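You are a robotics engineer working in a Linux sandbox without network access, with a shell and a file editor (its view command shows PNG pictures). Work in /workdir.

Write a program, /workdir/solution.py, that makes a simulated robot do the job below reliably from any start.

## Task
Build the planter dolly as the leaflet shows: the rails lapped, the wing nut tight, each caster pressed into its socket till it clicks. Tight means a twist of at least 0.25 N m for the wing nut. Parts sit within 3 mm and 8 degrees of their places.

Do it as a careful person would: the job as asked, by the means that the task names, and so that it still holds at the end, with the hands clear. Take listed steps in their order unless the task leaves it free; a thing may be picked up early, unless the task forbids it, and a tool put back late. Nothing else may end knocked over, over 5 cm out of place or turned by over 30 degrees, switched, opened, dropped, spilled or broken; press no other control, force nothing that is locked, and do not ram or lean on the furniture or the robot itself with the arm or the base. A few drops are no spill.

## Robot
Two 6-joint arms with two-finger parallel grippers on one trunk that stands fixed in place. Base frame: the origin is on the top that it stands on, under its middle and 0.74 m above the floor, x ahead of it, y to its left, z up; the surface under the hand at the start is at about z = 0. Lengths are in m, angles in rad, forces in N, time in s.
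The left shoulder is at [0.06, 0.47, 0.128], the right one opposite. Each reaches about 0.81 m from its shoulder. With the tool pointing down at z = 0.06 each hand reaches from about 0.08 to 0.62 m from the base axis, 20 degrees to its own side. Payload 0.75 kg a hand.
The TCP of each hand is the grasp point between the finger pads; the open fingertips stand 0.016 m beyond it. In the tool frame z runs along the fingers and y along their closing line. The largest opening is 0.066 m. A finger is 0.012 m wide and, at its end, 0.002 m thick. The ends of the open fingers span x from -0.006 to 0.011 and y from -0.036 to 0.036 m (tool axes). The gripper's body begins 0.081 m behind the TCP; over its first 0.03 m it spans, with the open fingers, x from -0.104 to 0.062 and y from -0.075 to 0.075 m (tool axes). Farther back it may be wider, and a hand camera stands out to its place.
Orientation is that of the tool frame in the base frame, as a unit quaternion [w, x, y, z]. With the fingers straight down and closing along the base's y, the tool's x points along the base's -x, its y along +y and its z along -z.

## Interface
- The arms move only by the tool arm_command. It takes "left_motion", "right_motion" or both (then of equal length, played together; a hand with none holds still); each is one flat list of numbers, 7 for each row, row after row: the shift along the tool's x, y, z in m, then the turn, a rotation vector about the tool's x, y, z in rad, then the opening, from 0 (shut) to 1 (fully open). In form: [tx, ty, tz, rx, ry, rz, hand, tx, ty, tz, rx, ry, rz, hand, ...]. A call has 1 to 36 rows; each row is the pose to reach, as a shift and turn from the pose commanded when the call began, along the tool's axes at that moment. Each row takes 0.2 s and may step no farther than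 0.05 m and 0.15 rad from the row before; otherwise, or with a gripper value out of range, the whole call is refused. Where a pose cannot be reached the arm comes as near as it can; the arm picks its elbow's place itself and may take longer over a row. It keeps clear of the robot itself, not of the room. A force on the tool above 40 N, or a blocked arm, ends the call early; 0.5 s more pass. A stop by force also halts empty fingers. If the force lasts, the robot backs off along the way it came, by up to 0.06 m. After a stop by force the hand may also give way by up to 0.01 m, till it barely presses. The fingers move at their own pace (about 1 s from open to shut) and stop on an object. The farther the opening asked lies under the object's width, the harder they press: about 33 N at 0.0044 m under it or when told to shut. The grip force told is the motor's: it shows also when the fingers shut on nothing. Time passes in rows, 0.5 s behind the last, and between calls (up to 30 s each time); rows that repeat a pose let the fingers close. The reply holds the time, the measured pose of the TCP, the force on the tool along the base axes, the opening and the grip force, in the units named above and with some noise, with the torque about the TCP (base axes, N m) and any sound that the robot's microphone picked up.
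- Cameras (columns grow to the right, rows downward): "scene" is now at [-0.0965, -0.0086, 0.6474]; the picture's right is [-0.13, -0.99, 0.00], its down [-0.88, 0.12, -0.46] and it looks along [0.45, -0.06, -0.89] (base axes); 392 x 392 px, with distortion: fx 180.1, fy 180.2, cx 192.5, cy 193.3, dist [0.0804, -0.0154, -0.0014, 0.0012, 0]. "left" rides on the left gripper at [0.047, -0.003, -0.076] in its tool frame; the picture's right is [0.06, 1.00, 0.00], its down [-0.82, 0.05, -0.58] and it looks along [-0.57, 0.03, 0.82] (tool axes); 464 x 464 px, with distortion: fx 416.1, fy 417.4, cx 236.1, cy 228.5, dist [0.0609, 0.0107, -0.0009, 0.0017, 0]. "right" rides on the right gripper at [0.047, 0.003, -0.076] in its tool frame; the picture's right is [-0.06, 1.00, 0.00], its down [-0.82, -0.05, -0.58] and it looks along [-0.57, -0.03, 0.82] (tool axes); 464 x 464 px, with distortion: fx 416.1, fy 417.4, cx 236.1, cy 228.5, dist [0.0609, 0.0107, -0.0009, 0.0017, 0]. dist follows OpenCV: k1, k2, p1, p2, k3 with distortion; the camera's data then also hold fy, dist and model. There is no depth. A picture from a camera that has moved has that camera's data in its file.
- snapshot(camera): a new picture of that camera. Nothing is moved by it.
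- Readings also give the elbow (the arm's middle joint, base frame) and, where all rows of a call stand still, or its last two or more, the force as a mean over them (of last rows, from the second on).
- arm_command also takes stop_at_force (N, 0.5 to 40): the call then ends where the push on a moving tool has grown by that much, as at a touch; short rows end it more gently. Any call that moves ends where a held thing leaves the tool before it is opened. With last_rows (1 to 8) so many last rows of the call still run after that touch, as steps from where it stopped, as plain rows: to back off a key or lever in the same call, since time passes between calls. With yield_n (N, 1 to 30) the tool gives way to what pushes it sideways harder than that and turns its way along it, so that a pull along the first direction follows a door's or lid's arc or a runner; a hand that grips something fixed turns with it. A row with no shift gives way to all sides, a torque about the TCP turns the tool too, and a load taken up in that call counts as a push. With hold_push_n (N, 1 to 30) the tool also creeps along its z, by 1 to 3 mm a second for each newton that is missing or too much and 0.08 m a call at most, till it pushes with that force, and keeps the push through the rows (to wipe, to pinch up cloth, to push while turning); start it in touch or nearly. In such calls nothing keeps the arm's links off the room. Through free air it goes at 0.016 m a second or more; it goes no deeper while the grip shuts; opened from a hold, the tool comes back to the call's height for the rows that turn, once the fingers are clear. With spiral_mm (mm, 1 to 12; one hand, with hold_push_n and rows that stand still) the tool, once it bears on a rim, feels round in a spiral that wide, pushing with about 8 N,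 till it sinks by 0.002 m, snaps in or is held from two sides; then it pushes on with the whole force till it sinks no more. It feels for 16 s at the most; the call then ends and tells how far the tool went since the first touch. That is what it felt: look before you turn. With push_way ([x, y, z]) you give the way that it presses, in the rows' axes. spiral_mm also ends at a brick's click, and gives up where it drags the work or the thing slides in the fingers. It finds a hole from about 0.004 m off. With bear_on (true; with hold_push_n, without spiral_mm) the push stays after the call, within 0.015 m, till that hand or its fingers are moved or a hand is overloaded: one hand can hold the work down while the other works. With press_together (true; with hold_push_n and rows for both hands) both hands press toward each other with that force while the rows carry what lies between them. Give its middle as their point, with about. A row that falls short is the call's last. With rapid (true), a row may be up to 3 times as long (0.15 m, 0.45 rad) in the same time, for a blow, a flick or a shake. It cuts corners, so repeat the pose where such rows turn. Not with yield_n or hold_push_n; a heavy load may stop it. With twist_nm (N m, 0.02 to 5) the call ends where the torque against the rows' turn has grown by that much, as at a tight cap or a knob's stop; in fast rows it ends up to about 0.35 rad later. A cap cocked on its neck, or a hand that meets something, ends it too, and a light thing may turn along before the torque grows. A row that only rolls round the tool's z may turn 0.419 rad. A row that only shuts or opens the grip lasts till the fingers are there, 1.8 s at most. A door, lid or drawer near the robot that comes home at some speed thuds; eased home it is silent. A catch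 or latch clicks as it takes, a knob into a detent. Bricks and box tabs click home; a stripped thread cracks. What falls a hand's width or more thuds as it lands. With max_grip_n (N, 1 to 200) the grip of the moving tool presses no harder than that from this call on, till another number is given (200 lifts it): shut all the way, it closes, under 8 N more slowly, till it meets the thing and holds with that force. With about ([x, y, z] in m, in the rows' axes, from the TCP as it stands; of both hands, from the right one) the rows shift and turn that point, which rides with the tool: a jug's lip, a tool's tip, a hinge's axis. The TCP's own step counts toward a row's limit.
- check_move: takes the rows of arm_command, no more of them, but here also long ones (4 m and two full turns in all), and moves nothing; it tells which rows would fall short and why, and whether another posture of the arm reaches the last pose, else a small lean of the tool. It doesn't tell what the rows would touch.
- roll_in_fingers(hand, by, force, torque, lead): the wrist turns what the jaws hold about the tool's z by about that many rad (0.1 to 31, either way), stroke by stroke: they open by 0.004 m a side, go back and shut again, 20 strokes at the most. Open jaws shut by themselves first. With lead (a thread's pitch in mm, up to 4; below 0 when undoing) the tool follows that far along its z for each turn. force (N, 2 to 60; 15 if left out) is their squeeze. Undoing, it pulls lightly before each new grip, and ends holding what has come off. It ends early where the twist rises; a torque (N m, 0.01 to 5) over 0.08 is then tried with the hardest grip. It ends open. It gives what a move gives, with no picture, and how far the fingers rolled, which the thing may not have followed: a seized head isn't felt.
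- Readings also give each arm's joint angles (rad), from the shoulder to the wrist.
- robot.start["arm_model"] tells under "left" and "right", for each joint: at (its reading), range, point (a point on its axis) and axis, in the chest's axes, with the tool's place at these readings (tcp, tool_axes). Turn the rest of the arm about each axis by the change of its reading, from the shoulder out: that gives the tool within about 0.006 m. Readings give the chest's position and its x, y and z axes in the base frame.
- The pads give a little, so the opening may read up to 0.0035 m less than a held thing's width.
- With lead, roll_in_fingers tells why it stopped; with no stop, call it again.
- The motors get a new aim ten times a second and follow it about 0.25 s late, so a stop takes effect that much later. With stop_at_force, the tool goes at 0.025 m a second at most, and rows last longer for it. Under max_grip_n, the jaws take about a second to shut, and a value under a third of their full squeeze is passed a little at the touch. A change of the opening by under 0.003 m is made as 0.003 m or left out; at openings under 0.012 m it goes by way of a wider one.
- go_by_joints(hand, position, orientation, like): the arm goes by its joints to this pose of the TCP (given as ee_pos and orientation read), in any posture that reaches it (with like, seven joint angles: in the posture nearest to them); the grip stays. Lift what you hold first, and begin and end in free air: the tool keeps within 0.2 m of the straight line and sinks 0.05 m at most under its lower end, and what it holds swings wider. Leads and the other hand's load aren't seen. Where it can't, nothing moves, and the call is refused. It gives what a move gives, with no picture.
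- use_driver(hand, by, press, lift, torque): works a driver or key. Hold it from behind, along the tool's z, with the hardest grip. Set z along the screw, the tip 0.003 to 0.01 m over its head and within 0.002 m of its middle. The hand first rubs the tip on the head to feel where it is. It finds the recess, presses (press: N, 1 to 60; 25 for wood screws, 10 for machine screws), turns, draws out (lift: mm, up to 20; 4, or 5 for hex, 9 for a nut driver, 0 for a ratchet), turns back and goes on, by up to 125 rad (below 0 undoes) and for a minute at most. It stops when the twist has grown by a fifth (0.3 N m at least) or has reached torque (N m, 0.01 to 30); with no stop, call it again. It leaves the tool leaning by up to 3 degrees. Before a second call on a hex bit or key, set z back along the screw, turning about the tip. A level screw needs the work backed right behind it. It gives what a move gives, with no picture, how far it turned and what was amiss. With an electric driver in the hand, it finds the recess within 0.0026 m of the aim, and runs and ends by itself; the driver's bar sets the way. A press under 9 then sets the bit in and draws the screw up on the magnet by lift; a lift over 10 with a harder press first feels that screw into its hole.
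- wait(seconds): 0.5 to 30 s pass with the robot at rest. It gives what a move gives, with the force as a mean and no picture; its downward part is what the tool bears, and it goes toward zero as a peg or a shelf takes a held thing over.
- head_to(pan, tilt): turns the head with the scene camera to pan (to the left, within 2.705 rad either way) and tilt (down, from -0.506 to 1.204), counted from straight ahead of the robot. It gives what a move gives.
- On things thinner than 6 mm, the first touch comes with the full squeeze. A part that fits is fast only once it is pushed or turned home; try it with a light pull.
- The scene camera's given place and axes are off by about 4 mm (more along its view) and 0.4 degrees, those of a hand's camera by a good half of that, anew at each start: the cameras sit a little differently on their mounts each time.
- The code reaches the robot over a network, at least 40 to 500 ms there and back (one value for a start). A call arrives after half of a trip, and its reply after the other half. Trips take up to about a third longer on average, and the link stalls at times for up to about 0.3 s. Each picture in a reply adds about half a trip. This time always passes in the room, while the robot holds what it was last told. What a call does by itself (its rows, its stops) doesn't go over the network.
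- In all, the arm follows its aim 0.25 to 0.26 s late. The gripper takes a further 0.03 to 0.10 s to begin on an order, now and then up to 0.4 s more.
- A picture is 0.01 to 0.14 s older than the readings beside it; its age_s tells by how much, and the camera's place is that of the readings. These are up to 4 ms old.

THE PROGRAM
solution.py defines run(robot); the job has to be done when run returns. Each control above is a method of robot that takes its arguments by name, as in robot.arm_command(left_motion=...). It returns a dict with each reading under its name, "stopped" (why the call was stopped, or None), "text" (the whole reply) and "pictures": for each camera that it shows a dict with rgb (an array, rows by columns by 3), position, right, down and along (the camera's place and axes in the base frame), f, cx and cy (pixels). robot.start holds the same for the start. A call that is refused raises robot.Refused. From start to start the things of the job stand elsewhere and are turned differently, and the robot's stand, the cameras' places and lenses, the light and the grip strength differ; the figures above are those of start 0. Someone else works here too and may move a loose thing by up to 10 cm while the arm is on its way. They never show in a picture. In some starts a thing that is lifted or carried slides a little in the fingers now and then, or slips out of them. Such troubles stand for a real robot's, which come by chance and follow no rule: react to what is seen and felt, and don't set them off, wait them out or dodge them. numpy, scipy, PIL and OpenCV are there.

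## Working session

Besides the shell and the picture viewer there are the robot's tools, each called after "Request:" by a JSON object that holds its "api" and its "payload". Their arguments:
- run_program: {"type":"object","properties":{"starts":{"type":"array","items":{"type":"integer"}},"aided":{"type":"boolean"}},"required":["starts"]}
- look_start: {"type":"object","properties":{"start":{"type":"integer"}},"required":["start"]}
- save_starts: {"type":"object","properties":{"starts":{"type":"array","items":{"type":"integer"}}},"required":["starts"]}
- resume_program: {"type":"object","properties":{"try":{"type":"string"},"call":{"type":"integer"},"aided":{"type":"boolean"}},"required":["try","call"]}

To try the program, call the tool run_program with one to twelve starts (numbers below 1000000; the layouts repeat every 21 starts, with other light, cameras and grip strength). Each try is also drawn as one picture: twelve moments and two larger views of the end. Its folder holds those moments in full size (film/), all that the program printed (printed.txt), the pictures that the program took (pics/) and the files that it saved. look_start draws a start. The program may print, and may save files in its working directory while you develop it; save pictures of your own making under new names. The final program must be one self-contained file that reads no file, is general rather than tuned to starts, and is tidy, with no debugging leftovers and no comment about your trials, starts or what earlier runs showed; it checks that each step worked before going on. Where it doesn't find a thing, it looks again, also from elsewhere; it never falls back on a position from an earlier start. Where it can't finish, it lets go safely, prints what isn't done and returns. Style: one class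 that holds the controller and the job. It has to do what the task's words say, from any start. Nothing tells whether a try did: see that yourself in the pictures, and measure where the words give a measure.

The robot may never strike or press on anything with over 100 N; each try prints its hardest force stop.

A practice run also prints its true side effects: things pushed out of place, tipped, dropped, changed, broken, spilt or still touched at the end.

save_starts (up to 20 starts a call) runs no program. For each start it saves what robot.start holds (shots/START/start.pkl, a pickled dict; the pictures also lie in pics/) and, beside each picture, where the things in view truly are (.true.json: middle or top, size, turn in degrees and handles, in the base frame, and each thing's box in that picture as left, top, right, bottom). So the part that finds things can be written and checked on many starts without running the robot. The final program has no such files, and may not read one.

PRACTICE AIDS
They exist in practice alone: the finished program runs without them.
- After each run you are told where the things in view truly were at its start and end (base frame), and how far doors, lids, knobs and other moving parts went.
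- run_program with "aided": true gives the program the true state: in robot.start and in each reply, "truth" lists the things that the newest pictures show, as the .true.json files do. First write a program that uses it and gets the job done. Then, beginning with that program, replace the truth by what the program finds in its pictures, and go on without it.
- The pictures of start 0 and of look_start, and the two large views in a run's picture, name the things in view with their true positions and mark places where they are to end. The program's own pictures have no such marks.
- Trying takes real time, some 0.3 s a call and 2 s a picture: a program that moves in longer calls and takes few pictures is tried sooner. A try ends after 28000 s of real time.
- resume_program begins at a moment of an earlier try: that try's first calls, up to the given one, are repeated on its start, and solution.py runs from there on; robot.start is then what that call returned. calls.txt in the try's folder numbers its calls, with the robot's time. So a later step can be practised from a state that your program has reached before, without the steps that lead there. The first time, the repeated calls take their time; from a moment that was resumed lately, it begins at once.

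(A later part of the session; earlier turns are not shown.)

```bash
cd /workdir; cat src/30_vision.py src/32_specks.py
```

```text
# ---------------------------------------------------------------- pictures

def undistorted(picture):
    """A picture as a pinhole camera would see it, with its colour gradients."""
    height, width = picture['rgb'].shape[:2]
    f, cx, cy = picture['f'], picture['cx'], picture['cy']
    lens = np.array([[f, 0, cx], [0, picture.get('fy', f), cy], [0, 0, 1]])
    pinhole = np.array([[f, 0, cx], [0, f, cy], [0, 0, 1]])
    xs, ys = cv2.initUndistortRectifyMap(lens, np.array(picture.get('dist', [0] * 5), float), None, pinhole,
                                         (width, height), cv2.CV_32FC1)
    rgb = cv2.remap(picture['rgb'], xs, ys, cv2.INTER_CUBIC, borderMode=cv2.BORDER_REPLICATE)
    red, green, blue = cv2.split(cv2.GaussianBlur(np.sqrt(rgb.astype(np.float32) + 8) * 16, (0, 0), 0.7))
    colour = np.dstack([(red + green + blue) * 0.233, (red - blue) * 1.3, (green - (red + blue) / 2) * 1.3])
    left, _, right = np.linalg.svd(np.array([picture['right'], picture['down'], picture['along']]).T)
    return Record(rgb=rgb, f=f, centre=np.array([cx, cy]), pinhole=pinhole,
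                  pose=frame(left @ right, picture['position']),
                  free=(xs > 1) & (ys > 1) & (xs < width - 2) & (ys < height - 2),
                  gx=cv2.Sobel(colour, cv2.CV_32F, 1, 0, scale=1 / 8),
                  gy=cv2.Sobel(colour, cv2.CV_32F, 0, 1, scale=1 / 8))


def project(view, points):
    """Pixels of points given in the camera's frame."""
    return points[..., :2] / np.maximum(points[..., 2:], 0.01) * view.f + view.centre


def rays(view, pixels):
    return np.c_[(pixels - view.centre) / view.f, np.ones(len(pixels))]


def onto_table(camera, directions, height=0.0):
    directions = directions @ camera[:3, :3].T
    return camera[:3, 3] + directions * (height - camera[2, 3]) / np.minimum(directions[:, 2:], -1e-3)


def in_picture(view, points):
    """Which of these points, given in the camera's frame, fall on the picture's free part."""
    columns, rows = np.rint(project(view, points)).astype(int).T
    height, width = view.free.shape
    inside = (points[:, 2] > 0.02) & (columns >= 0) & (rows >= 0) & (columns < width) & (rows < height)
    inside[inside] = view.free[rows[inside], columns[inside]]
    return inside


def silhouette(view, solids, pose):
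    """The pixels that these solids cover; pose is in the camera's frame."""
    mask = np.zeros(view.free.shape, np.uint8)
    for part in solids:
        corners = apply(pose, part.corners)
        if corners[:, 2].max() > 0.01:
            outline = cv2.convexHull(project(view, corners).clip(-2e4, 2e4).astype(np.float32))
            cv2.fillConvexPoly(mask, np.rint(outline).astype(np.int32), 1)
    return mask


def disc(radius):
    return cv2.getStructuringElement(cv2.MORPH_ELLIPSE, (2 * radius + 1, 2 * radius + 1))


# ---------------------------------------------------------------- fitting shapes to edges

def hidden(solids, eye, points):
    """Which points the solids hide from the eye."""
    covered = np.zeros(len(points), bool)
    sight = points - eye
    length = np.einsum('ij,ij->i', sight, sight)
    for part in solids:
        nearest = eye + sight * np.clip(sight @ (part.middle - eye) / length, 0, 1)[:, None]
        close = np.flatnonzero(~covered & (np.linalg.norm(nearest - part.middle, axis=1) < part.radius))
        if len(close):
            room = -0.12 * MM - (part.planes[:, :3] @ eye + part.planes[:, 3])
            rate = sight[close] @ part.planes[:, :3].T
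            rate[np.abs(rate) < 1e-12] = 1e-12
            crossing = room / rate
            enters, leaves = np.where(rate < 0, crossing, 0).max(1), np.where(rate > 0, crossing, 1).min(1)
            covered[close] = enters.clip(0) < leaves.clip(None, 1)
    return covered


def edge_samples(model, pose, view, others=(), spacing=5.0):
    """Points along the edges that this view shows of a shape: place, pixel, normal in the picture, weight."""
    seen = inverse(view.pose) @ pose
    eye = inverse(seen)[:3, 3]
    left, right = (np.einsum('ij,ij->i', n, eye - model.start) > 0 for n in (model.left, model.right))
    weight = np.where(left != right, 1.0, left * model.crease)
    start, end, weight = model.start[weight > 0], model.end[weight > 0], weight[weight > 0]
    steps = np.linalg.norm(project(view, apply(seen, start)) - project(view, apply(seen, end)), axis=1) / spacing
    count = np.ceil(steps).clip(1, 150).astype(int)
    edge = np.repeat(np.arange(len(count)), count)
    share = (np.arange(len(edge)) - (np.cumsum(count) - count)[edge] + 0.5) / count[edge]
    points = start[edge] + (end - start)[edge] * share[:, None]
    keep = in_picture(view, apply(seen, points))
    keep[keep] = ~hidden(model.solids, eye, points[keep] + unit(eye - points[keep]) * model.relief)
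    for other in others:
        into = inverse(other.pose) @ pose
        keep[keep] = ~hidden(other.kind.shape.solids, apply(into, eye), apply(into, points[keep]))
    places = apply(seen, points[keep])
    along = (end - start)[edge[keep]] @ seen[:3, :3].T
    tangent = unit(along[:, :2] * places[:, 2:] - places[:, :2] * along[:, 2:])
    return Record(places=places, pixels=project(view, places), normals=np.c_[-tangent[:, 1], tangent[:, 0]],
                  weights=(weight * np.minimum(steps / count, 1))[edge[keep]])


def nearest_edges(view, samples, reach):
    """For each sample: how many pixels along its normal the likeliest edge lies, and how clear it is."""
    steps = np.arange(-reach - 1, reach + 2)
    grid = (samples.pixels[:, None] + samples.normals[:, None] * steps[:, None]).astype(np.float32)
    gx, gy = (cv2.remap(g, grid, None, cv2.INTER_LINEAR) for g in (view.gx, view.gy))
    across = ((gx * samples.normals[:, 0, None, None] + gy * samples.normals[:, 1, None, None]) ** 2).sum(2)
    strength = np.sqrt(across) * (across / ((gx * gx + gy * gy).sum(2) + 1e-3)) ** 2
    middle = strength[:, 1:-1]
    peaks = (middle >= strength[:, :-2]) & (middle > strength[:, 2:]) & (middle > 1.2)
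    merit = peaks * middle / (middle + 5) * np.exp(-0.5 * (steps[1:-1] / (0.7 * reach)) ** 2)
    best, each = merit.argmax(1), np.arange(len(merit))
    before, top, after = (strength[each, best + k] for k in range(3))
    between = np.clip(0.5 * (before - after) / np.minimum(before - 2 * top + after, -1e-6), -0.5, 0.5)
    return steps[best + 1] + between, np.where(merit[each, best] > 0, top / (top + 5), 0)


def edge_maps(view):
    """For each of eight directions across an edge: how clear such an edge is at or right beside each pixel."""
    energy, maps = (view.gx * view.gx + view.gy * view.gy).sum(2) + 1e-3, []
    for angle in np.arange(8) * math.pi / 8:
        across = ((view.gx * math.cos(angle) + view.gy * math.sin(angle)) ** 2).sum(2)
        strength = np.sqrt(across) * (across / energy) ** 4
        maps.append(cv2.dilate(strength / (strength + 5), disc(2)) * view.free)
    return np.pad(maps, ((0, 0), (1, 1), (1, 1)))


def likely_moves(samples, view, centre, stray, swing):
    """The three moves over the table that best lay these samples on edges, within a shift of stray and a turn of
    swing about the centre."""
    if len(samples.weights) < 8:
        return []
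    some = slice(None, None, math.ceil(len(samples.weights) / 150))
    maps, into = edge_maps(view), inverse(view.pose)
    arms, normals = apply(view.pose, samples.places[some]) - centre, samples.normals[some]
    step = 3.5 * np.median(samples.places[:, 2]) / view.f
    shifts, turns = (np.linspace(-span, span, 2 * math.ceil(span / pace) + 1)
                     for span, pace in ((stray, step), (swing, step / np.linalg.norm(arms[:, :2], axis=1).max())))
    places = np.array(list(itertools.product(shifts, shifts, [0]))) + centre
    merits = []
    for turn in turns:
        pixels = project(view, apply(into, arms @ rz(turn).T + places[:, None]))
        columns, rows = np.rint(pixels + 1).astype(int).clip(0, np.array(maps.shape[:0:-1]) - 1).transpose(2, 0, 1)
        across = np.arctan2(normals[:, 1], normals[:, 0]) + turn * into[2, 2]
        merits.append(maps[np.rint(across * 8 / math.pi).astype(int) % 8, rows, columns] @ samples.weights[some])
    merits = np.reshape(merits, (len(turns), len(shifts), len(shifts)))
    peaks = sorted(np.argwhere(merits >= maximum_filter(merits, 5)), key=lambda peak: -merits[tuple(peak)])
    return [frame(rz(turns[k]), centre + (shifts[i], shifts[j], 0)) @ frame(place=-centre) for k, i, j in peaks[:3]]


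def fit(model, pose, views, axes, spread, others=(), farthest=10):
    """Moves a shape onto the edges in these views. spread: how far it may shift and turn about the given axes.

    The edges are sought up to farthest pixels off at first, then ever nearer.
    Returns its pose, the share of its outline that lies on edges (score), that share for the direction in
    the axes' x-y plane that is least well borne out (weakest), and the outline's length (seen).
    """
    local, prior, twist = inverse(axes) @ pose, np.diag(1 / np.square(spread)), np.zeros(6)
    for reach in [r for r in (30, 22, 15, 10, 7, 5, 4, 3, 2, 2) if r <= farthest]:
        rows = []
        for view in views:
            samples = edge_samples(model, pose, view, others)
            if len(samples.weights):
                into = inverse(axes) @ view.pose
                pull = np.c_[samples.normals * view.f, -(samples.normals * (samples.pixels - view.centre)).sum(1)]
                pull = pull / samples.places[:, 2:] @ into[:3, :3].T
                lever = apply(into, samples.places) - twist[:3]
                rows.append(np.c_[pull, np.cross(lever, pull), samples.weights,
                                  np.transpose(nearest_edges(view, samples, reach))])
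        if sum(map(len, rows)) < 8:
            return Record(pose=pose, score=0.0, weakest=0.0, seen=0.0)
        rows = np.concatenate(rows)
        slope, (weight, offset, clarity), step = rows[:, :6], rows[:, 6:].T, np.zeros(6)
        for _ in range(4):
            trust = weight * clarity / (1 + ((offset - slope @ step) / (0.25 * reach)) ** 2) ** 2 / (0.4 * reach) ** 2
            step = np.linalg.solve(slope.T @ (slope * trust[:, None]) + prior,
                                   slope.T @ (trust * offset) - prior @ twist)
        twist += step
        pose = axes @ from_twist(twist) @ local
    on_edge = weight * clarity * np.exp(-0.5 * (offset - slope @ step) ** 2)
    ways = np.square(unit(slope[:, :2]) @ np.array([rz(a * DEG)[0, :2] for a in range(0, 180, 5)]).T) ** 2
    return Record(pose=pose, score=on_edge.sum() / weight.sum(), seen=weight.sum(),
                  weakest=(on_edge @ ways / (weight @ ways + 1)).min())


# ---------------------------------------------------------------- calibrating on the table's specks

# An arm's correction: its six joint offsets, the twist of its camera about the TCP, the twist of its base.
CORRECTION_SPREAD = np.array([15, 10, 10, 45, 30, 55, 0.2, 0.2, 0.3, 4, 4, 4, 5, 5, 2, 6, 6, 0.1]) / 1000


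def true_mount(views):
    """Where the camera that took these views sits on its gripper, going by the open fingertips in them."""
    given = views[0].mount
    fingers = Record(f=views[0].f, centre=views[0].centre, pose=given, free=np.ones_like(views[0].free),
                     gx=np.median([view.gx for view in views], 0), gy=np.median([view.gy for view in views], 0))
    found = fit(fingertip_outline(), np.eye(4), [fingers], np.eye(4), (0.01,) * 3 + (1e-4,) * 3, (), 30)
    return inverse(found.pose) @ given if found.score > 0.3 else given


def table_to_picture(view, origin, cell, height=0.0):
    """The homography from a grid on a level plane (rows along x, columns along y) into the picture."""
    grid = np.array([[0, cell, origin[0]], [cell, 0, origin[1]], [0, 0, height], [0, 0, 1]])
    return view.pinhole @ inverse(view.pose)[:3] @ grid


def find_specks(view, size=520, half=18):
    """The clearest light specks on the table: the ray to each, and the pattern round it seen from above."""
    bare = cv2.medianBlur(np.uint8(view.colours[TABLE]), 11) & view.free & (view.warmth < 0.5)
    origin = onto_table(view.pose, np.array([[0.0, 0.0, 1.0]]))[0, :2] - size * MM / 2
    homography = table_to_picture(view, origin, MM)
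    flat, bare = (cv2.warpPerspective(np.float32(layer), homography, (size, size),
                                      flags=cv2.INTER_LINEAR | cv2.WARP_INVERSE_MAP)
                  for layer in (view.warmth, cv2.erode(bare.astype(np.uint8), disc(4))))
    fine, coarse = (cv2.GaussianBlur(flat * bare, (0, 0), s) / (cv2.GaussianBlur(bare, (0, 0), s) + 1e-3)
                    for s in (1.3, 7))
    pattern = (fine - coarse) * bare
    peaks = (pattern >= cv2.dilate(pattern, disc(4))) & (cv2.erode(bare, disc(4)) > 0.99)
    rows, columns = np.nonzero(peaks[half:-half, half:-half])
    best = np.argsort(-pattern[rows + half, columns + half])[:120]
    offsets = np.arange(-half, half + 1, 2)
    window = np.exp(-0.5 * (offsets[:, None] ** 2 + offsets ** 2) / (0.6 * half) ** 2)
    pattern = np.tanh(pattern / 0.04)
    patches = [(pattern[r:r + 2 * half + 1:2, c:c + 2 * half + 1:2] * window).ravel()
               for r, c in zip(rows[best], columns[best])]
    pixels = np.c_[columns[best] + half, rows[best] + half, np.ones(len(best))] @ homography.T
    return Record(rays=rays(view, pixels[:, :2] / pixels[:, 2:]),
                  patterns=unit(np.reshape(patches, (len(best), window.size))))


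def base_error(hand, correction):
    return frame(place=SHOULDER[hand]) @ from_twist(correction[12:]) @ frame(place=-SHOULDER[hand])


def camera_pose(view, correction):
    """Where a hand camera truly was."""
    tool = base_error(view.hand, correction) @ forward(view.hand, view.q + correction[:6])
    return tool @ from_twist(correction[6:12]) @ view.mount


def matching_specks(views, reach, likeness):
    """The specks that two views share: (first view, second view, rays in the first, rays in the second)."""
    places = [onto_table(view.pose, view.specks.rays)[:, :2] for view in views]
    matches = []
    for (i, first), (j, second) in itertools.combinations(enumerate(views), 2):
        near = np.linalg.norm(places[i][:, None] - places[j], axis=2) < reach
        alike = first.specks.patterns @ second.specks.patterns.T * near
        if alike.size:
            a, b = np.nonzero((alike > likeness) & (alike >= alike.max(0)) & (alike >= alike.max(1)[:, None]))
            if len(a) >= 4:
                matches.append((i, j, first.specks.rays[a], second.specks.rays[b]))
    return matches


def adjusted(views, matches, corrections, scales):
    """The corrections of both arms that bring matching specks together, and what is left between them."""
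    def misses(values):
        cameras = [camera_pose(view, values.reshape(2, -1)[HANDS.index(view.hand)]) for view in views]
        return np.concatenate([(onto_table(cameras[i], a) - onto_table(cameras[j], b))[:, :2]
                               / (cameras[i][2, 3] + cameras[j][2, 3]) * 0.7 for i, j, a, b in matches])

    values = np.concatenate([corrections[hand] for hand in HANDS])
    prior = np.diag(1 / np.tile(CORRECTION_SPREAD, 2) ** 2)
    for scale in scales:
        miss = misses(values)
        slope = np.array([(misses(values + step) - miss).ravel() for step in np.eye(len(values)) * 1e-5]).T / 1e-5
        trust = np.repeat(1 / (1 + (miss ** 2).sum(1) / scale ** 2) ** 2, 2) / scale ** 2
        values -= np.linalg.solve(slope.T @ (slope * trust[:, None]) + prior,
                                  slope.T @ (trust * miss.ravel()) + prior @ values)
    return dict(zip(HANDS, values.reshape(2, -1))), np.linalg.norm(misses(values), axis=1)
```

```bash
cd /workdir; cat src/34_search.py src/40_helpers.py src/42_grasps.py
```

```text
# ---------------------------------------------------------------- finding things

WORK_AREA = np.array([[-0.04, -0.76], [0.76, 0.76]])
CLOSE_SPREAD, SEATED_SPREAD = (0.004, 0.004, 0.0005, 0.001, 0.001, 0.04), (0.004, 0.004, 0.004, 0.02, 0.02, 0.2)
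FLAT_SPREAD, FREE_SPREAD = (0.01, 0.01, 0.0006, 0.003, 0.003, 0.2), (0.008, 0.008, 0.008, 0.25, 0.25, 0.2)


def classify(view, tints):
    """Adds to the view which pixels may show the table, grey parts, wood or an orange socket.

    Colours count from the blue table top's. tints collects how that looks to this camera, for views with little of it.
    """
    red, green, blue = cv2.split(np.log(cv2.GaussianBlur(view.rgb.astype(np.float32), (0, 0), 0.8) + 8))
    warmth, redness = red - blue, red - green
    table = view.free & (np.abs(warmth - np.percentile(warmth[view.free], 20)) < 0.1)
    tints.append((np.median(warmth[table]), np.median(redness[table])))
    usual = np.median(tints[:30], axis=0)
    tint = tints[-1] if abs(tints[-1][0] - usual[0]) < 0.1 else np.float32(usual)
    warmth, redness = warmth - tint[0], redness - tint[1]
    brightest = view.rgb.max(2)
    glare = brightest > 245
    orange = (warmth > np.where(glare, 0.75, 0.85)) & (redness > np.where(glare, 0.33, 0.47))
    wood = (warmth > np.where(glare, 0.18, 0.4)) & ((warmth < 1.1) | (redness < np.where(glare, 0.45, 0.62)))
    view.colours = {TABLE: warmth < 0.13, GREY: (warmth >= 0.13) & (warmth < 0.42), WOOD: wood, ORANGE: orange}
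    view.warmth, view.hue = warmth, redness - 0.45 * warmth


def outline_in(view, item):
    return silhouette(view, item.kind.shape.solids, inverse(view.pose) @ item.pose)


def unexplained(view, things):
    """The weight of each pixel as a sign of something new: none where a known thing accounts for it."""
    weight = view.free.astype(np.float32)
    for item in things:
        covers = cv2.dilate(outline_in(view, item), disc(2)) > 0
        if item.kind.colour is None or item.kind is LEAFLET:
            weight[covers] = 0
        else:
            weight[covers & view.colours[item.kind.colour]] = -0.3
    return np.where(view.free, weight, 0)


def overhead(views, weights, colour, height, area, cell):
    """Seen from above at this height: +1 where the views agree on the colour, -1 where none shows it."""
    size = np.ceil((area[1] - area[0]) / cell).astype(int)
    total = np.zeros((*size, 2), np.float32)
    for view, weight in zip(views, weights):
        layers = np.dstack([np.where(view.colours[colour], weight, -np.abs(weight)), np.abs(weight)])
        total += cv2.warpPerspective(layers, table_to_picture(view, area[0], cell, height), size[::-1],
                                     flags=cv2.INTER_LINEAR | cv2.WARP_INVERSE_MAP)
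    return total[..., 0] / np.maximum(total[..., 1], 0.8)


def table_area(views):
    """The part of the work area that the table top covers."""
    bare = overhead(views, [np.float32(view.free) for view in views], TABLE, 0, WORK_AREA, 4 * MM) > 0.5
    columns = np.flatnonzero(bare.mean(0) > 0.15)[[0, -1]]
    return np.c_[WORK_AREA[:, 0], WORK_AREA[0, 1] + columns * 4 * MM]


def footprint(model, pose, cell, half):
    """A shape seen from above, in a square of cells round the origin."""
    mask = np.zeros((2 * half + 1, 2 * half + 1), np.uint8)
    for part in model.solids:
        corners = (apply(pose, part.corners)[:, 1::-1] / cell + half) * 16
        cv2.fillConvexPoly(mask, cv2.convexHull(np.rint(corners).astype(np.int32)), 1, shift=4)
    return mask


def proposals(of_kind, views, weights, area, floor):
    """The poses, resting at the height floor, at which a kind's footprint best matches its colour."""
    model = of_kind.shape
    cell = max(1.5 * MM, model.radius / 38)
    half = math.ceil(model.radius / cell) + 4
    found = []
    for way in of_kind.rests:
        middle = apply(way.pose, model.middle)
        level = 0 if of_kind is LEAFLET else middle[2] * (1 if of_kind.colour == GREY else 1.5)
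        signs = overhead(views, weights, of_kind.colour, floor + level, area, cell)
        if signs.max() < 0.3:
            continue
        yaws = np.linspace(0, way.period, max(1, round(way.period * model.radius / cell / 3)), endpoint=False)
        poses = [frame(rz(yaw)) @ shifted(way.pose, -middle * [1, 1, 0]) for yaw in yaws]
        best, choice = np.full(signs.shape, -1, np.float32), np.zeros(signs.shape, int)
        for k, pose in enumerate(poses):
            inner = footprint(model, pose, cell, half)
            border = cv2.dilate(inner, disc(4)) - cv2.dilate(inner, disc(1))
            stamp = inner / inner.sum() - 0.35 * border / border.sum()
            match = cv2.filter2D(signs, -1, stamp, borderType=cv2.BORDER_CONSTANT)
            choice[match > best] = k
            best = np.maximum(best, match)
        for row, column in zip(*np.nonzero((best >= cv2.dilate(best, disc(3))) & (best > 0.15))):
            place = np.r_[area[0] + cell * np.array([row, column]), floor]
            found.append((best[row, column], shifted(poses[choice[row, column]], place)))
    return sorted(found, key=lambda pair: -pair[0])[:12]


def facing(views, item):
    """The views that show a good part of this thing, best first."""
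    points = apply(item.pose, item.kind.shape.skin[::7])
    shares = [in_picture(view, apply(inverse(view.pose), points)).mean() for view in views]
    merit = [share / np.linalg.norm(view.pose[:3, 3] - middle_of(item)) for share, view in zip(shares, views)]
    return [views[k] for k in np.argsort(merit)[::-1] if shares[k] > 0.35 * max(shares) and shares[k] > 0.05]


def neighbours(item, things, reach=0.06):
    return [other for other in things if other is not item and np.linalg.norm(middle_of(other) - middle_of(item))
            < other.kind.shape.radius + item.kind.shape.radius + reach]


def colour_match(item, views, weights):
    """The share of a thing's outline that has its colour in these views, and how well its hue suits it."""
    right = wrong = hue = 0
    for view, weight in zip(views, weights):
        inside = cv2.erode(outline_in(view, item), disc(1)) > 0
        hits = inside & view.colours[item.kind.colour] & (weight > 0)
        right, hue = right + hits.sum(), hue + view.hue[hits].sum()
        wrong += np.abs(weight[inside & ~hits]).sum()
    return right / (right + wrong + 20), item.kind.hue * hue / (right + 1)


def examined(item, views, things, weights):
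    """Fits a proposed thing to the views and returns how well it is borne out by edges and colour."""
    chosen = facing(views, item)[:4]
    others = neighbours(item, things)
    flat = max((fit(item.kind.shape, item.pose, chosen, frame(place=middle_of(item)), FLAT_SPREAD, others, reach)
                for reach in ((10, 22) if item.kind.colour == WOOD else (10,))), key=lambda found: found.score)
    item.pose, score = flat.pose, flat.score
    if len(chosen) > 1 and item.kind is not LEAFLET:
        free = fit(item.kind.shape, item.pose, chosen, frame(place=middle_of(item)), FREE_SPREAD, others)
        if free.score > score + 0.08 and apply(free.pose, item.kind.shape.corners)[:, 2].min() > -2 * MM:
            item.pose, score = free.pose, free.score - 0.04
    share, hue = colour_match(item, chosen, [w for view in chosen for v, w in zip(views, weights) if v is view])
    return score * min(1.0, share / 0.7) ** 2 + hue


def candidates(of_kind, count, views, things, weights, area):
    """Likely things of a kind, on the table or on top of the wooden things."""
    floors = [(area, 0.0)]
    for item in things if of_kind.name in GRASPS else ():
        corners = apply(item.pose, item.kind.shape.corners)
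        span = np.array([corners.min(0)[:2] - of_kind.shape.radius, corners.max(0)[:2] + of_kind.shape.radius])
        if item.kind.colour == WOOD:
            floors.append((span, item.pose[2, 3] + (36 if item.kind is CASTER_BLOCK else 26) * MM))
    places = [pair for span, floor in floors for pair in proposals(of_kind, views, weights, span, floor)]
    return [thing(of_kind, pose) for _, pose in sorted(places, key=lambda pair: -pair[0])[:count]]


def leaning(item, views, things):
    """The thing at about this place, in whichever attitude suits the edges in the views best."""
    model, middle = item.kind.shape, middle_of(item)
    chosen, others, floor = facing(views, item)[:3], neighbours(item, things), apply(item.pose, model.corners)[:, 2].min()
    fits = []
    for turn in Rotation.random(60 if item.kind is SOCKET else 300, 0).as_matrix():
        place = np.r_[(middle - turn @ model.middle)[:2], floor - (model.corners @ turn[2]).min()]
        fits.append(fit(model, frame(turn, place), chosen, frame(place=middle), FREE_SPREAD, others))
    return thing(item.kind, max(fits, key=lambda found: found.score).pose)


def discover(kinds, views, things, area, last_seen=(), askew=False):
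    """Looks in the views, also where they last were, for the things of these kinds that are not among the known.

    askew: they are taken to lean on something rather than to lie in one of their usual ways.
    """
    weights = [unexplained(view, things) for view in views]
    missing = {k.name: k.count - sum(item.kind is k for item in things) for k in kinds}
    tried = [item for k in kinds if missing[k.name]
             for item in candidates(k, 3 * missing[k.name] + 3, views, things, weights, area)]
    if askew:
        tried = [leaning(item, views, things) for k, item in enumerate(tried)
                 if all(np.linalg.norm(middle_of(item) - middle_of(other)) > 12 * MM for other in tried[:k])]
    tried += [thing(item.kind, item.pose) for item in last_seen if missing.get(item.kind.name)]
    merits = [examined(item, views, things, weights) for item in tried]
    found = []
    for merit, item in sorted(zip(merits, tried), key=lambda pair: -pair[0]):
        if merit > (0.3 if askew else 0.25) and missing[item.kind.name]:
            if (height_map(found)[cell_of(apply(item.pose, item.kind.shape.skin))] > 0).mean() < 0.3:
                found.append(item)
                missing[item.kind.name] -= 1
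    return found


# ---------------------------------------------------------------- the gripper's room

GRIPPER_BODY = gripper_body()
BODY_POINTS = skin(GRIPPER_BODY, 20 * MM)
SHUT_FINGER_POINTS = skin([finger_solid(1, 0)], 6 * MM)
BALL = solid(40 * unit(np.array([d for d in itertools.product((-1, 0, 1), repeat=3) if any(d)], float)) * 1.4)


def gripper_points(width):
    finger = SHUT_FINGER_POINTS + [0, width / 2, 0]
    return np.r_[finger, finger * [1, -1, 1], BODY_POINTS]


def row_count(hand, start, end, stride):
    """How many rows a move between two sets of joint angles takes."""
    poses = [forward(hand, q) for q in np.linspace(start, end, 7)]
    distance, angle = np.max([apart(a, b) for a, b in itertools.pairwise(poses)], axis=0) * 6
    return max(1, math.ceil(max(distance / stride, angle / 0.135)))


# ---------------------------------------------------------------- grasps

FINGERTIP = 16 * MM
ACROSS_X, ACROSS_Y, ACROSS_Z = rz(-90 * DEG), np.eye(3), rx(90 * DEG)


def pinches(point, across, width, angles, reaches, pad=4, cost=0.0, early=0):
    """Tool poses in a part's frame that pinch it at a point (mm), closing along the y axis of the turn across.

    angles: how far the tool leans, about that axis, from pointing down that turn's z; reaches: how far the
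    fingertips go past the point; pad: where the point lies along the tool's x; early: how far above its
    seat the part has to be let go.
    """
    grasps = []
    for angle, flip, reach in itertools.product(angles, (0, math.pi), reaches):
        turn = across @ ry(angle * DEG) @ TOOL_DOWN @ rz(flip)
        spot = np.array([pad * MM, 0, FINGERTIP - reach * MM])
        grasps.append(Record(pose=frame(turn, np.array(point) * MM - turn @ spot), spot=spot, width=width * MM,
                             cost=cost + 0.1 * (max(reaches) - reach), early=early * MM))
    return grasps


def rail_grasps(places, cost):
    """Across the rail; a grasp costs more the farther off the middle it is, or if the camera faces away from it."""
    grasps = []
    for x, side in itertools.product(places, (1, -1)):
        for grasp in pinches((side * x, 0, 13), ACROSS_Y, 45, range(-30, 31, 10), (9,), cost=cost + x / 50):
            grasp.cost += 3.0 * (side * grasp.pose[0, 0] < 0)
            grasps.append(grasp)
    return grasps


def both_ways(*angles):
    return [sign * angle for angle in angles for sign in (1, -1)]


TIPPED = [0, *both_ways(20, 35, 40, 45, 50, 55, 60, 75, 90, 105, 120, 135, 160)]
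STEEP = both_ways(70, 90, 110)
GRASPS = {
    BOLT_RAIL.name: rail_grasps((34, 50, 70), 0),
    CROSS_RAIL.name: rail_grasps((42, 55, 75), 8)
    + pinches((0, 0, 23.2), ACROSS_Y, 45, (0, -10, 10), (3,), pad=4.75, early=10),
    SOCKET.name: pinches((0, 0, 26), ACROSS_X, 24, range(-180, 180, 10), (4.5,))
    + pinches((0, 0, 9), ACROSS_X, 15, both_ways(120, 135, 145, 170), (4.5,), cost=2),
    NUT.name: pinches((0, 0, 16.3), ACROSS_X, 41, TIPPED, (5, 3.5))
    + pinches((0, 0, 16.3), ACROSS_X, 41, both_ways(120), (2,), cost=3)
    + pinches((0, 0, 6.3), ACROSS_Z, 12.6, (0, 180), (3,), pad=4.75, cost=2),
    CASTER.name: pinches(AXLE, ACROSS_X, 46, TIPPED, (5.5,))
    + pinches(AXLE, ry(30 * DEG) @ ACROSS_X, 46, STEEP, (5.5,), cost=1)
    + pinches(AXLE, ry(60 * DEG) @ ACROSS_X, 46, STEEP, (5.5,), cost=1.5)
    + [grasp for tread in (-55, -20, 15, 50, 85) for grasp in
       pinches(ry(tread * DEG) @ UP * 18 + AXLE, ACROSS_Y, 19, (tread - 15, tread, tread + 15), (4.5,), cost=1)]
    + [grasp for roll in (0, -22, 22) for place, angles in ((-11, both_ways(110)), (-18.5, STEEP))
       for grasp in pinches((0, 0, place), rz(roll * DEG) @ ACROSS_X, 7.8, angles, (4.5,), pad=4.75, cost=3 - place / 9)],
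}
NUT_TURNING = pinches((0, 0, 10.5), rz(-19 * DEG), 18, (0,), (4,), pad=0.5)


def pokes(point, width):
    """Tool poses that set the fingertips, this far apart, down on a point of a part."""
    return [grasp for k in range(6) for grasp in pinches(point, rz(k * 30 * DEG), width, (0,), (0,))]


PRESSES = {CROSS_RAIL.name: [g for x in (-18, 18) for g in pinches((x, 0, 26), ACROSS_X, 0, (0,), (0,))],
           SOCKET.name: pokes((0, 0, 31), 14), CASTER.name: pokes((12, 0, 58), 0)}
SWEEPS = [grasp for y in (0, 6, -6) for across, cost in ((ACROSS_Y, 0), (ACROSS_X, 1))
          for grasp in pinches((0, y, 0), across, 0, (0, 25, -25), (0,), cost=cost + abs(y) / 8)]


def entry(tip, travel, safe):
    """How a part goes in (mm): its leading point's z, that point's way from mouth to seat, and how far it
    must be in before the hand may let go."""
    return Record(tip=np.array([0, 0, tip * MM]), travel=travel * MM, safe=safe * MM)


ENTRIES = {CROSS_RAIL.name: entry(13, 27, 15.8), NUT.name: entry(0, 14, 2), SOCKET.name: entry(0, 19, 6),
           CASTER.name: entry(-25.2, 25.2, 8)}


def spun(pose, count=24):
    """A pose turned in even steps about its own z."""
    return [pose @ frame(rz(k * 2 * math.pi / count)) for k in range(count)]


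def same_looking(item):
    """The poses in which a part would look as it does now."""
    return spun(item.pose) if item.kind is SOCKET else [item.pose]


def one_of_each(ways):
    """Of ways sorted by cost, the cheapest for each hand and grasp."""
    return sorted({(way.hand, id(way.grasp)): way for way in ways[::-1]}.values(), key=lambda way: way.cost)


def strain(q):
    """How awkward a posture is: it grows near the joints' limits."""
    return 2 * np.exp(-np.minimum(q - JOINT_LOW, JOINT_HIGH - q) / 0.15).sum()


GRIP_SPREAD = (0.004, 0.001, 0.004, 0.05, 0.08, 0.05)
SLIPS = [(0, 0, 0, roll, 0, yaw) for roll, yaw in ((0, 0), *itertools.product(both_ways(0.07), repeat=2))]
SLIPS += [(x, 0, z, 0, swing, 0) for swing in (0, *both_ways(0.15, 0.3, 0.5))
          for z in (0, 0.005, -0.005, 0.01) for x in (0, 0.005, -0.005)]
TOUCH_FORCE, SEAT_TOLERANCE, CREEP = 7, 3.5 * MM, np.array([0.85, 1, 0.85, 1, 1, 1])
RETRIES = [(0, 0, 0)] * 2 + [(1.6, 0, 1), (-1.6, 0, -1), (0, 1.6, 0), (0, -1.6, 0), (0, 0, 0)]
RETRIES += [(x, y, 0) for x, y in itertools.product(both_ways(1.6), repeat=2)]
JAW_GAP, BACK_OFF, HOVER, SWEEP, GRIP_TOLERANCE = 7 * MM, 55 * MM, 45 * MM, 35 * MM, 5 * MM
SITE_MARGIN, LAYOVER_COST, SETBACKS = 12 * MM, 3.0, 8
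LAPPED = frame(rz(90 * DEG))
RAILS, SMALL_PARTS, STEPS = (BOLT_RAIL, CROSS_RAIL), (SOCKET, CASTER, NUT), (CROSS_RAIL, NUT, SOCKET, CASTER)
NUT_PITCH, NUT_SWING, NUT_TWIST, STROKE_END = 1.25 * MM, 56 * MM, 0.4, 2.6
```

```bash
cd /workdir; cat src/50_motion.py src/60_look.py
```

```text
class DollyBuilder:
    """The robot's controller, its picture of the table, and the job."""

    def __init__(self, robot):
        self.robot = robot
        self.arms = {hand: Record(play=np.zeros(6), opening=1.0, correction=np.zeros(18), base=np.eye(4),
                                  tints=[], held=None, grasp=None, grip=None) for hand in HANDS}
        self.clicked = False
        self.read(robot.start)
        for hand, arm in self.arms.items():
            arm.mount = inverse(forward(hand, arm.q)) @ undistorted(robot.start['pictures'][hand]).pose
        self.robot_parts = [thing(MAST, np.eye(4))]
        self.robot_parts += [thing(ARM_BASE, frame(place=SHOULDER[hand] * [1, 1, 0])) for hand in HANDS]
        self.things, self.walls = [thing(UNSEEN, np.eye(4))], walls((0, 0))
        self.area = self.site = None
        self.mishaps = Counter()

    # ------------------------------------------------------------ moving

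    def read(self, reply):
        self.reply = reply
        self.clicked |= any(sound in str(reply.get('heard')) for sound in ('snap', 'click'))
        for hand, arm in self.arms.items():
            q = np.delete(reply[f'{hand}_joint angles'], 2) * READING_SIGN[hand]
            turn = Rotation.from_quat(np.roll(reply[f'{hand}_orientation'], -1)).as_matrix()
            arm.q = nearby_joints(hand, q, frame(turn, reply[f'{hand}_ee_pos']))
            arm.width = reply[f'{hand}_width']

    def tool(self, hand, q=None):
        """The tool's true pose, now or at these joint readings."""
        arm = self.arms[hand]
        return arm.base @ forward(hand, (arm.q if q is None else q) + arm.correction[:6])

    def joints(self, hand, pose, spare=0.0):
        """The joint readings at which the tool truly has this pose; None if that is out of range."""
        arm = self.arms[hand]
        q = backward(hand, inverse(arm.base) @ pose)
        if q is None:
            return None
        q -= arm.correction[:6]
        return q if (q > JOINT_LOW + spare).all() and (q < JOINT_HIGH - spare).all() else None

    def send(self, hand, poses, **options):
        """Plays rows that are given as poses in the frame of the commanded tool."""
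        arm = self.arms[hand]
        rows = [float(value) for pose in poses for value in (*to_twist(pose), arm.opening)]
        self.read(self.robot.arm_command(**{f'{hand}_motion': rows}, **options))
        if arm.held and abs(arm.width - arm.grasp.width) > GRIP_TOLERANCE:
            lost, arm.held = arm.held, None
            lost.pose = lost.pose if lost.built else self.tool(hand) @ arm.grip
            raise RuntimeError(f'the {lost.kind.name} slipped out of the fingers')

    def follow(self, hand, path, stride=0.035, slack=1.0, **options):
        """Moves through joint waypoints, leading each joint by its sag and its friction. False if it was stopped."""
        arm = self.arms[hand]
        q, command = arm.q, arm.q + sag(hand, arm.q) + arm.play
        origin, steps, play = command, [], arm.play
        for goal in path:
            ahead = np.where(np.abs(goal - q) > 0.001, JOINT_PLAY * np.sign(goal - q), play if steps else 0)
            ahead = play + (ahead - play) * slack
            start, end = q + sag(hand, q) + ahead, goal + sag(hand, goal) + ahead
            if np.abs(start - command).max() > 0.004:
                steps += [(row, q) for row in np.linspace(command, start, row_count(hand, command, start, 0.03) + 1)[1:]]
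            count = row_count(hand, start, end, stride)
            steps += [(start + (end - start) * k / count, q + (goal - q) * k / count) for k in range(1, count + 1)]
            q, command, play = goal, end, ahead
        for first in range(0, len(steps), 36):
            chunk, into = steps[first:first + 36], inverse(forward(hand, origin))
            before = steps[max(first + len(chunk) - 3, 0)][1] if len(steps) > 3 else arm.q
            self.send(hand, [into @ forward(hand, row) for row, _ in chunk], **options)
            origin = chunk[-1][0]
            if self.reply['stopped']:
                arm.play = np.zeros(6)
                return False
        moved = np.abs(arm.q - before) > 0.0015
        arm.play = np.where(moved & ((arm.q - before) * (q - before) > 0), JOINT_PLAY * np.sign(q - before),
                            np.clip(origin - arm.q - sag(hand, arm.q), -JOINT_PLAY, JOINT_PLAY))
        return True

    def line(self, hand, start, end, step=0.012):
        """Joint waypoints along a straight line between two tool poses; None if it leaves the arm's range."""
        twist = to_twist(inverse(start) @ end)
        count = math.ceil(max(np.linalg.norm(twist[:3]) / step, np.linalg.norm(twist[3:]) / 0.1, 1))
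        path = [self.joints(hand, start @ from_twist(twist * k / count), -0.04) for k in range(1, count + 1)]
        return None if any(q is None for q in path) else path

    def glide(self, hand, pose, **options):
        path = self.line(hand, self.tool(hand), pose)
        if path is None:
            raise RuntimeError(f'the {hand} arm cannot move straight there')
        return self.follow(hand, path, **options)

    def nudge(self, hand, point, target, **options):
        """Brings a point of the tool frame a short way to the target with the wrist held still; returns its miss."""
        q = self.arms[hand].q.copy()
        _, points, axes = arm_chain(hand, q)
        for _ in range(2):
            place = apply(self.tool(hand, q), point)
            q[:3] += np.linalg.solve(np.cross(axes[:3], place - points[:3]).T, target - place)
        self.follow(hand, [q], **options)
        return apply(self.tool(hand), point) - target

    def settle(self, hand, point, target, tolerance, tries=4):
        """Takes out the miss between a point of the tool frame and the target; returns what is left of it."""
        miss = apply(self.tool(hand), point) - target
        for _ in range(tries):
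            if np.linalg.norm(miss * [1, 1, 0.6]) < tolerance:
                break
            miss = self.nudge(hand, point, target, slack=0.85)
            self.note('settle', miss * 1000)
        return np.linalg.norm(miss)

    def bear(self, hand, force, turn=0.0, stride=0.3, **options):
        """Presses straight down with the blocked tool, and then turns it about its axis."""
        arm = self.arms[hand]
        rest = arm.q + sag(hand, arm.q)
        start, end = rest + arm.play, rest + bearing(hand, arm.q, force)
        end[5] = start[5]
        steps = [*np.linspace(start, end, math.ceil(np.abs(end - start).max() / 0.01) + 1)[1:]]
        steps += [*np.linspace(end, end + np.eye(6)[5] * turn, math.ceil(turn / stride) + 2)[1:]]
        self.send(hand, [inverse(forward(hand, start)) @ forward(hand, row) for row in steps], **options)
        arm.play = np.zeros(6) if self.reply['stopped'] else steps[-1] - arm.q - sag(hand, arm.q)

    def relax(self, hand):
        """Takes the commands back to where the joints are, so that the tool presses on nothing."""
        self.follow(hand, [self.arms[hand].q])

    def ease(self, hand, height):
        """Raises the command of a blocked tool so that it bears on nothing any more."""
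        self.send(hand, [frame(place=self.tool(hand)[2, :3] * height)])

    def set_jaws(self, hand, width):
        self.arms[hand].opening = opening_for(width)
        self.send(hand, [np.eye(4)])

    def terrain(self, without=()):
        return height_map([item for item in self.things + self.robot_parts + self.walls
                           if not any(item is other for other in [*without, *(a.held for a in self.arms.values())])])

    def moving_points(self, hand):
        """Points on the gripper and on what it holds, in the tool frame."""
        arm = self.arms[hand]
        points = gripper_points(arm.width)
        return np.r_[points, apply(arm.grip, arm.held.kind.shape.skin)] if arm.held else points

    def raised(self, hand, q, level, points):
        """Waypoints that lift the tool till its lowest point is at this level, drawing it in where the reach ends."""
        pose = self.tool(hand, q)
        rise = level - apply(pose, points)[:, 2].min()
        if rise < 3 * MM:
            return [q]
        inward = unit((SHOULDER[hand] - pose[:3, 3]) * [1, 1, 0])
        for pull in (0, 0.1, 0.25, 0.5, -0.25):
            path = self.line(hand, pose, shifted(pose, rise * (UP + pull * inward)), 0.03)
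            if path:
                return [q, *path]
        return None

    def route(self, hand, start, goal, heights):
        """The lowest way between these joint angles that stays well over the heights; empty if there is none."""
        points = self.moving_points(hand)
        for level in (0.05, 0.08, 0.12, 0.16, 0.22):
            up, down = (self.raised(hand, q, level, points) for q in (start, goal))
            if up and down:
                count = 2 * row_count(hand, up[-1], down[-1], 0.03)
                across = np.linspace(up[-1], down[-1], count + 1)
                if all(headroom(heights, apply(self.tool(hand, q), points)) > 14 * MM for q in across[1:-1]):
                    return up[1:] + down[::-1]
        return []

    def routes(self, hand, goal):
        """Ways to these joint angles: straight or by a detour, with ever less room beside them."""
        ends, heights = (self.arms[hand].q, goal), self.terrain()
        detours = [[]] + [[self.joints(hand, shifted(self.tool(hand, q), (*aside, 0.06))) for q in chosen]
                          for aside in ((0.07, 0), (-0.07, 0), (0, 0.07), (0, -0.07), (0.15, 0))
                          for chosen in (ends[:1], ends[1:], ends)]
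        detours += [[np.r_[pan * SIDE[hand], -0.2, 1.7, q[3:]] for q in ends] for pan in (-0.8, 0)]
        for margin in (14, 8, 2):
            wide = widened(heights, margin * MM)
            for stops in ([ends[0], *detour, goal] for detour in detours if all(q is not None for q in detour)):
                legs = [self.route(hand, *leg, wide) for leg in itertools.pairwise(stops)]
                if all(legs):
                    yield sum(legs, [])

    def travel(self, hand, goal):
        """Brings the arm to these joint angles through free air, with the other arm out of the way."""
        for other in HANDS:
            if other != hand and self.tool(other)[1, 3] * SIDE[other] < 0.48:
                self.park(other)
        self.go(hand, goal)

    def go(self, hand, goal):
        path = next(self.routes(hand, goal), None)
        if path is None:
            raise RuntimeError(f'there is no free way for the {hand} arm')
        if not self.follow(hand, path):
            raise RuntimeError(f'the {hand} arm was stopped on its way')

    def park(self, hand):
        self.go(hand, self.joints(hand, frame(rz(0.6 * SIDE[hand]) @ TOOL_DOWN, (0.31, 0.56 * SIDE[hand], 0.24))))

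    # ------------------------------------------------------------ looking

    def look(self, hand):
        """A picture from this hand's camera once it has come to rest, with the fingers and both arms masked out."""
        arm = self.arms[hand]
        self.read(self.robot.wait(seconds=0.5))
        view = undistorted(self.robot.snapshot(camera=hand)['pictures'][hand])
        view.hand, view.q, view.mount, view.tool = hand, arm.q, arm.mount, self.tool(hand)
        view.pose = camera_pose(view, arm.correction)
        into = inverse(view.pose)
        fingers = silhouette(view, [finger_solid(side, arm.width) for side in (-1, 1)], into @ view.tool)
        covered = cv2.dilate(fingers, disc(4 if arm.correction.any() else 12))
        for other, state in self.arms.items():
            shoulder, _, elbow, wrist = arm_chain(other, state.q)[1][:4]
            links = [*np.linspace(shoulder, elbow, 8), *np.linspace(elbow, wrist, 8)[:3 if other == hand else 8]]
            for point in links:
                if apply(into, point)[2] > 0.08:
                    covered |= silhouette(view, [BALL], into @ frame(place=point))
            if other != hand and apply(into, self.tool(other)[:3, 3])[2] > 0.05:
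                parts = GRIPPER_BODY + [finger_solid(side, state.width) for side in (-1, 1)]
                covered |= silhouette(view, parts, into @ self.tool(other))
        view.free &= covered == 0
        classify(view, arm.tints)
        return view

    def viewpoints(self, hand, target, distances, leans):
        """Joint angles from which the hand's camera looks at the target, at these slants and from all round."""
        arm = self.arms[hand]
        sight = arm.mount[:3, :3] @ unit(np.array([0, -0.08, 1]))
        found = []
        for distance, lean, yaw in itertools.product(distances, leans, np.arange(24) * 15 * DEG):
            turn = rz(yaw) @ ry(math.atan2(-sight[0], sight[2]) - lean) @ TOOL_DOWN
            q = self.joints(hand, frame(turn, target - turn @ (sight * distance + arm.mount[:3, 3])), 0.08)
            if q is not None:
                found.append(q)
        return found

    def free_poses(self, hand, candidates, margin=20 * MM):
        """Those of these joint angles at which the gripper has plenty of room."""
        wide, points = widened(self.terrain(), margin), self.moving_points(hand)
        return (q for q in candidates if headroom(wide, apply(self.tool(hand, q), points)) > margin)

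    def scan(self, slant=0):
        """Pictures of the whole table, with the wrists turned a different way for each."""
        views = []
        for hand in HANDS:
            self.arms[hand].opening = 1.0
            spots = [(0.5, 0.52), (0.4, 0.66), (0.3, 0.54), (0.19, 0.62), (0.14, 0.3), (0.3, 0.32), (0.48, 0.33),
                     (0.48, 0.09), (0.3, 0.1), (0.15, 0.1), (0.32, -0.06)]
            for k, (x, y) in enumerate(spots):
                wish = np.array([0.4, -0.4, 0])[(k + slant) % 3], np.array([0, 1.5, 2.6, -1.5])[(k + slant) % 4]
                options = self.viewpoints(hand, np.array([x, y * SIDE[hand], 0]), (0.4, 0.35), (0, 12 * DEG, 24 * DEG))
                options.sort(key=lambda q: 2 * abs(q[3] - wish[0]) + abs(q[5] - wish[1] * SIDE[hand]))
                q = next(self.free_poses(hand, options), None)
                if q is not None:
                    self.travel(hand, q)
                    views.append(self.look(hand))
        return views

    def calibrate(self, views):
        """Finds each arm's joint offsets and camera mount, and puts the views where they truly were."""
        for hand, arm in self.arms.items():
            own = [view for view in views if view.hand == hand]
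            arm.mount = true_mount(own) if own else arm.mount
            for view in own:
                view.mount = arm.mount
        corrections = {hand: arm.correction for hand, arm in self.arms.items()}
        for reach, likeness, scales in ((0.09, 0.6, (30, 20, 12, 8, 5, 3, 2)), (0.006, 0.6, (2, 1.5, 1.5))):
            for view in views:
                view.specks = find_specks(view)
            matches = matching_specks(views, reach, likeness)
            if not matches:
                return False
            corrections, misses = adjusted(views, matches, corrections, np.array(scales) * MM)
            for view in views:
                view.pose = camera_pose(view, corrections[view.hand])
        for hand, arm in self.arms.items():
            arm.correction, arm.base = corrections[hand], base_error(hand, corrections[hand])
        return (misses < 2 * MM).sum() > 300

    def survey(self):
        """Finds every thing on the table; the first time, it also calibrates the arms."""
        views, loose = [], [item for item in self.things if not item.done]
        for slant in range(3):
            views += self.scan(slant)
            if self.site is None:
                if not self.calibrate(views):
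                    continue
                self.area = table_area(views)
                self.walls = walls(self.area[:, 1])
            found = self.find_dolly(views)
            if not found and any(item.done for item in self.things):
                continue
            for kinds in SEARCHES:
                found += discover(kinds, views, found + self.robot_parts, self.area, loose)
            for of_kind in SMALL_PARTS if slant > 0 else ():
                found += discover([of_kind], views, found + self.robot_parts, self.area, askew=True)
            lacking = [k for kinds in SEARCHES for k in kinds if sum(item.kind is k for item in found) < k.count]
            if not lacking or (slant > 0 and all(k in SMALL_PARTS for k in lacking)):
                for rail in (item for item in found if item.kind is BOLT_RAIL):
                    rail.built |= any(old.kind is BOLT_RAIL and old.built and apart(old.pose, rail.pose)[0] < 0.015
                                      for old in self.things)
                self.things = found
                return
        raise RuntimeError('the rails, the blocks and the leaflet could not all be found')

    def find_dolly(self, views):
        """The lapped rails and the parts that are on them, wherever these views show them."""
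        parts = [item for item in self.things if item.built]
        frames = discover([FRAME], views, self.robot_parts, self.area) if len(parts) > 1 else []
        if not frames:
            return []
        before = self.first(BOLT_RAIL).pose
        now = min(spun(frames[0].pose, 4), key=lambda pose: apart(pose, before)[1])
        self.slide(parts, before, now)
        return self.inspected(parts, views)

    def inspected(self, parts, views):
        """Refines the rails' poses by these views, and returns those of the dolly's parts that are in place."""
        in_place = []
        for item in parts:
            others = [other for other in parts if other is not item]
            if not item.done and item.kind is not BOLT_RAIL:
                seen = thing(item.kind, item.pose)
                merit = examined(seen, views, others, [unexplained(view, others).clip(0) for view in views])
                if merit < 0.25 or np.linalg.norm(middle_of(seen) - middle_of(item)) > 8 * MM:
                    continue
            if item.kind in RAILS:
                found = fit(item.kind.shape, item.pose, facing(views, item)[:4], frame(place=middle_of(item)),
                            CLOSE_SPREAD, others)
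                riders = [other for other in others if other.kind in (SOCKET, CASTER)
                          and abs((inverse(item.pose) @ other.pose)[1, 3]) < 0.02]
                self.slide([item, *riders], item.pose, found.pose)
            in_place.append(item)
        return in_place

    def views_of(self, target, distance, lean):
        """Two pictures of a place, from different sides."""
        hand = min(HANDS, key=lambda hand: np.linalg.norm(target - SHOULDER[hand]))
        options, views = self.viewpoints(hand, target, (distance,), (lean,)), []
        for _ in range(2):
            options.sort(key=lambda q: strain(q) + 0.3 * np.abs(q - self.arms[hand].q).max())
            q = next(self.free_poses(hand, options), None)
            if q is not None:
                self.travel(hand, q)
                views.append(self.look(hand))
                options = [other for other in options if apart(forward(hand, other), forward(hand, q))[1] > 70 * DEG]
        return views

    def visible_share(self, hand, q, points, besides):
        """How many of these points the hand's camera would see at these joint angles, and how nearly from above."""
        arm, tool = self.arms[hand], self.tool(hand, q)
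        camera = tool @ arm.mount
        places = apply(inverse(camera), points)
        seen = (np.abs(places[:, :2]) < 0.48 * places[:, 2:]).all(1)
        blockers = [([finger_solid(side, arm.width - 3 * MM) for side in (-1, 1)], tool)]
        blockers += [(item.kind.shape.solids, tool @ arm.grip if item is arm.held else item.pose)
                     for item in self.things if item is not besides]
        for solids, pose in blockers:
            seen &= ~hidden(solids, apply(inverse(pose), camera[:3, 3]), apply(inverse(pose), points))
        return (seen * unit(points - camera[:3, 3])[:, 2] ** 2).mean()

    def located(self, item, view, spread, centre=None, stray=0.02, swing=0.2):
        """A thing's pose as a close view shows it; None if it is not about where it is believed to be."""
        others = [other for other in neighbours(item, self.things, 0.15)
                  if not (item.kind is FRAME and other.kind in RAILS)]
        axes = frame(place=middle_of(item) if centre is None else centre)
        moves = likely_moves(edge_samples(item.kind.shape, item.pose, view, others), view, axes[:3, 3], stray, swing)
        fits = [fit(item.kind.shape, item.pose, [view], axes, spread, others, 15)]
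        fits += [fit(item.kind.shape, move @ item.pose, [view], move @ axes, spread, others, 7) for move in moves]
        found = max(fits, key=lambda found: found.score + found.weakest)
        share = colour_match(thing(item.kind, found.pose), [view], [unexplained(view, others).clip(0)])[0]
        self.note('sighted', item, view, found, share)
        return found.pose if found.score > 0.26 and found.weakest > 0.15 and share > 0.45 else None

    def confirm(self, item, view, centre=None, swing=0.2):
        """Checks that a thing is still in its place, and returns its pose as seen; the dolly moves as one."""
        if item.kind is SOCKET and abs(item.pose[2, 2]) > 0.9:
            pose = self.located(item, view, (*CLOSE_SPREAD[:5], 1e-4), centre, swing=0)
        else:
            pose = self.located(item, view, CLOSE_SPREAD, centre, swing=swing)
        if pose is None:
            item.done &= item.kind is not SOCKET
            raise RuntimeError(f'the {item.kind.name} is not where it was')
        pivot = frame(place=middle_of(item) if centre is None else centre)
        moving = [other for other in self.things if other.built] if item.built else [item]
        self.slide(moving, pivot, pose @ inverse(item.pose) @ pivot)
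        return pose

    @staticmethod
    def slide(things, before, now):
        """Moves things over the table as a frame on them has moved."""
        turn = rz(heading(now @ inverse(before)))
        motion = frame(turn, now[:3, 3] * [1, 1, 0]) @ frame(place=-before[:3, 3] * [1, 1, 0])
        for item in things:
            item.pose = motion @ item.pose

    def check_grip(self, hand, view):
        """Measures how the held part sits in the fingers, allowing for a slide or a swing between them.

        One picture tells distances poorly, so a small shift along the line of sight is mostly disregarded.
        """
        arm = self.arms[hand]
        axes = view.tool @ frame(place=arm.grasp.spot)
        local, found = inverse(axes) @ view.tool @ arm.grip, None
        for k, slip in enumerate(map(from_twist, SLIPS)):
            trial = fit(arm.held.kind.shape, axes @ slip @ local, [view], axes @ slip, GRIP_SPREAD, (), 15)
            if found is None or trial.score > found.score + 0.02:
                found = trial
            if found.score > 0.42 and k >= 13:
                break
        self.note('held', arm.held, view, found, to_twist(inverse(axes) @ found.pose @ inverse(view.tool @ arm.grip) @ axes))
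        if found.score > 0.25:
            before, now = (apply(pose, arm.held.kind.shape.middle) for pose in (axes @ local, found.pose))
            sight = unit(now - view.pose[:3, 3])
            doubtful = np.clip(0.75 * sight @ (now - before), -1.8 * MM, 1.8 * MM)
            arm.grip = inverse(view.tool) @ shifted(found.pose, -doubtful * sight)
        arm.held.pose = view.tool @ arm.grip

    def note(self, *a):
        pass
```

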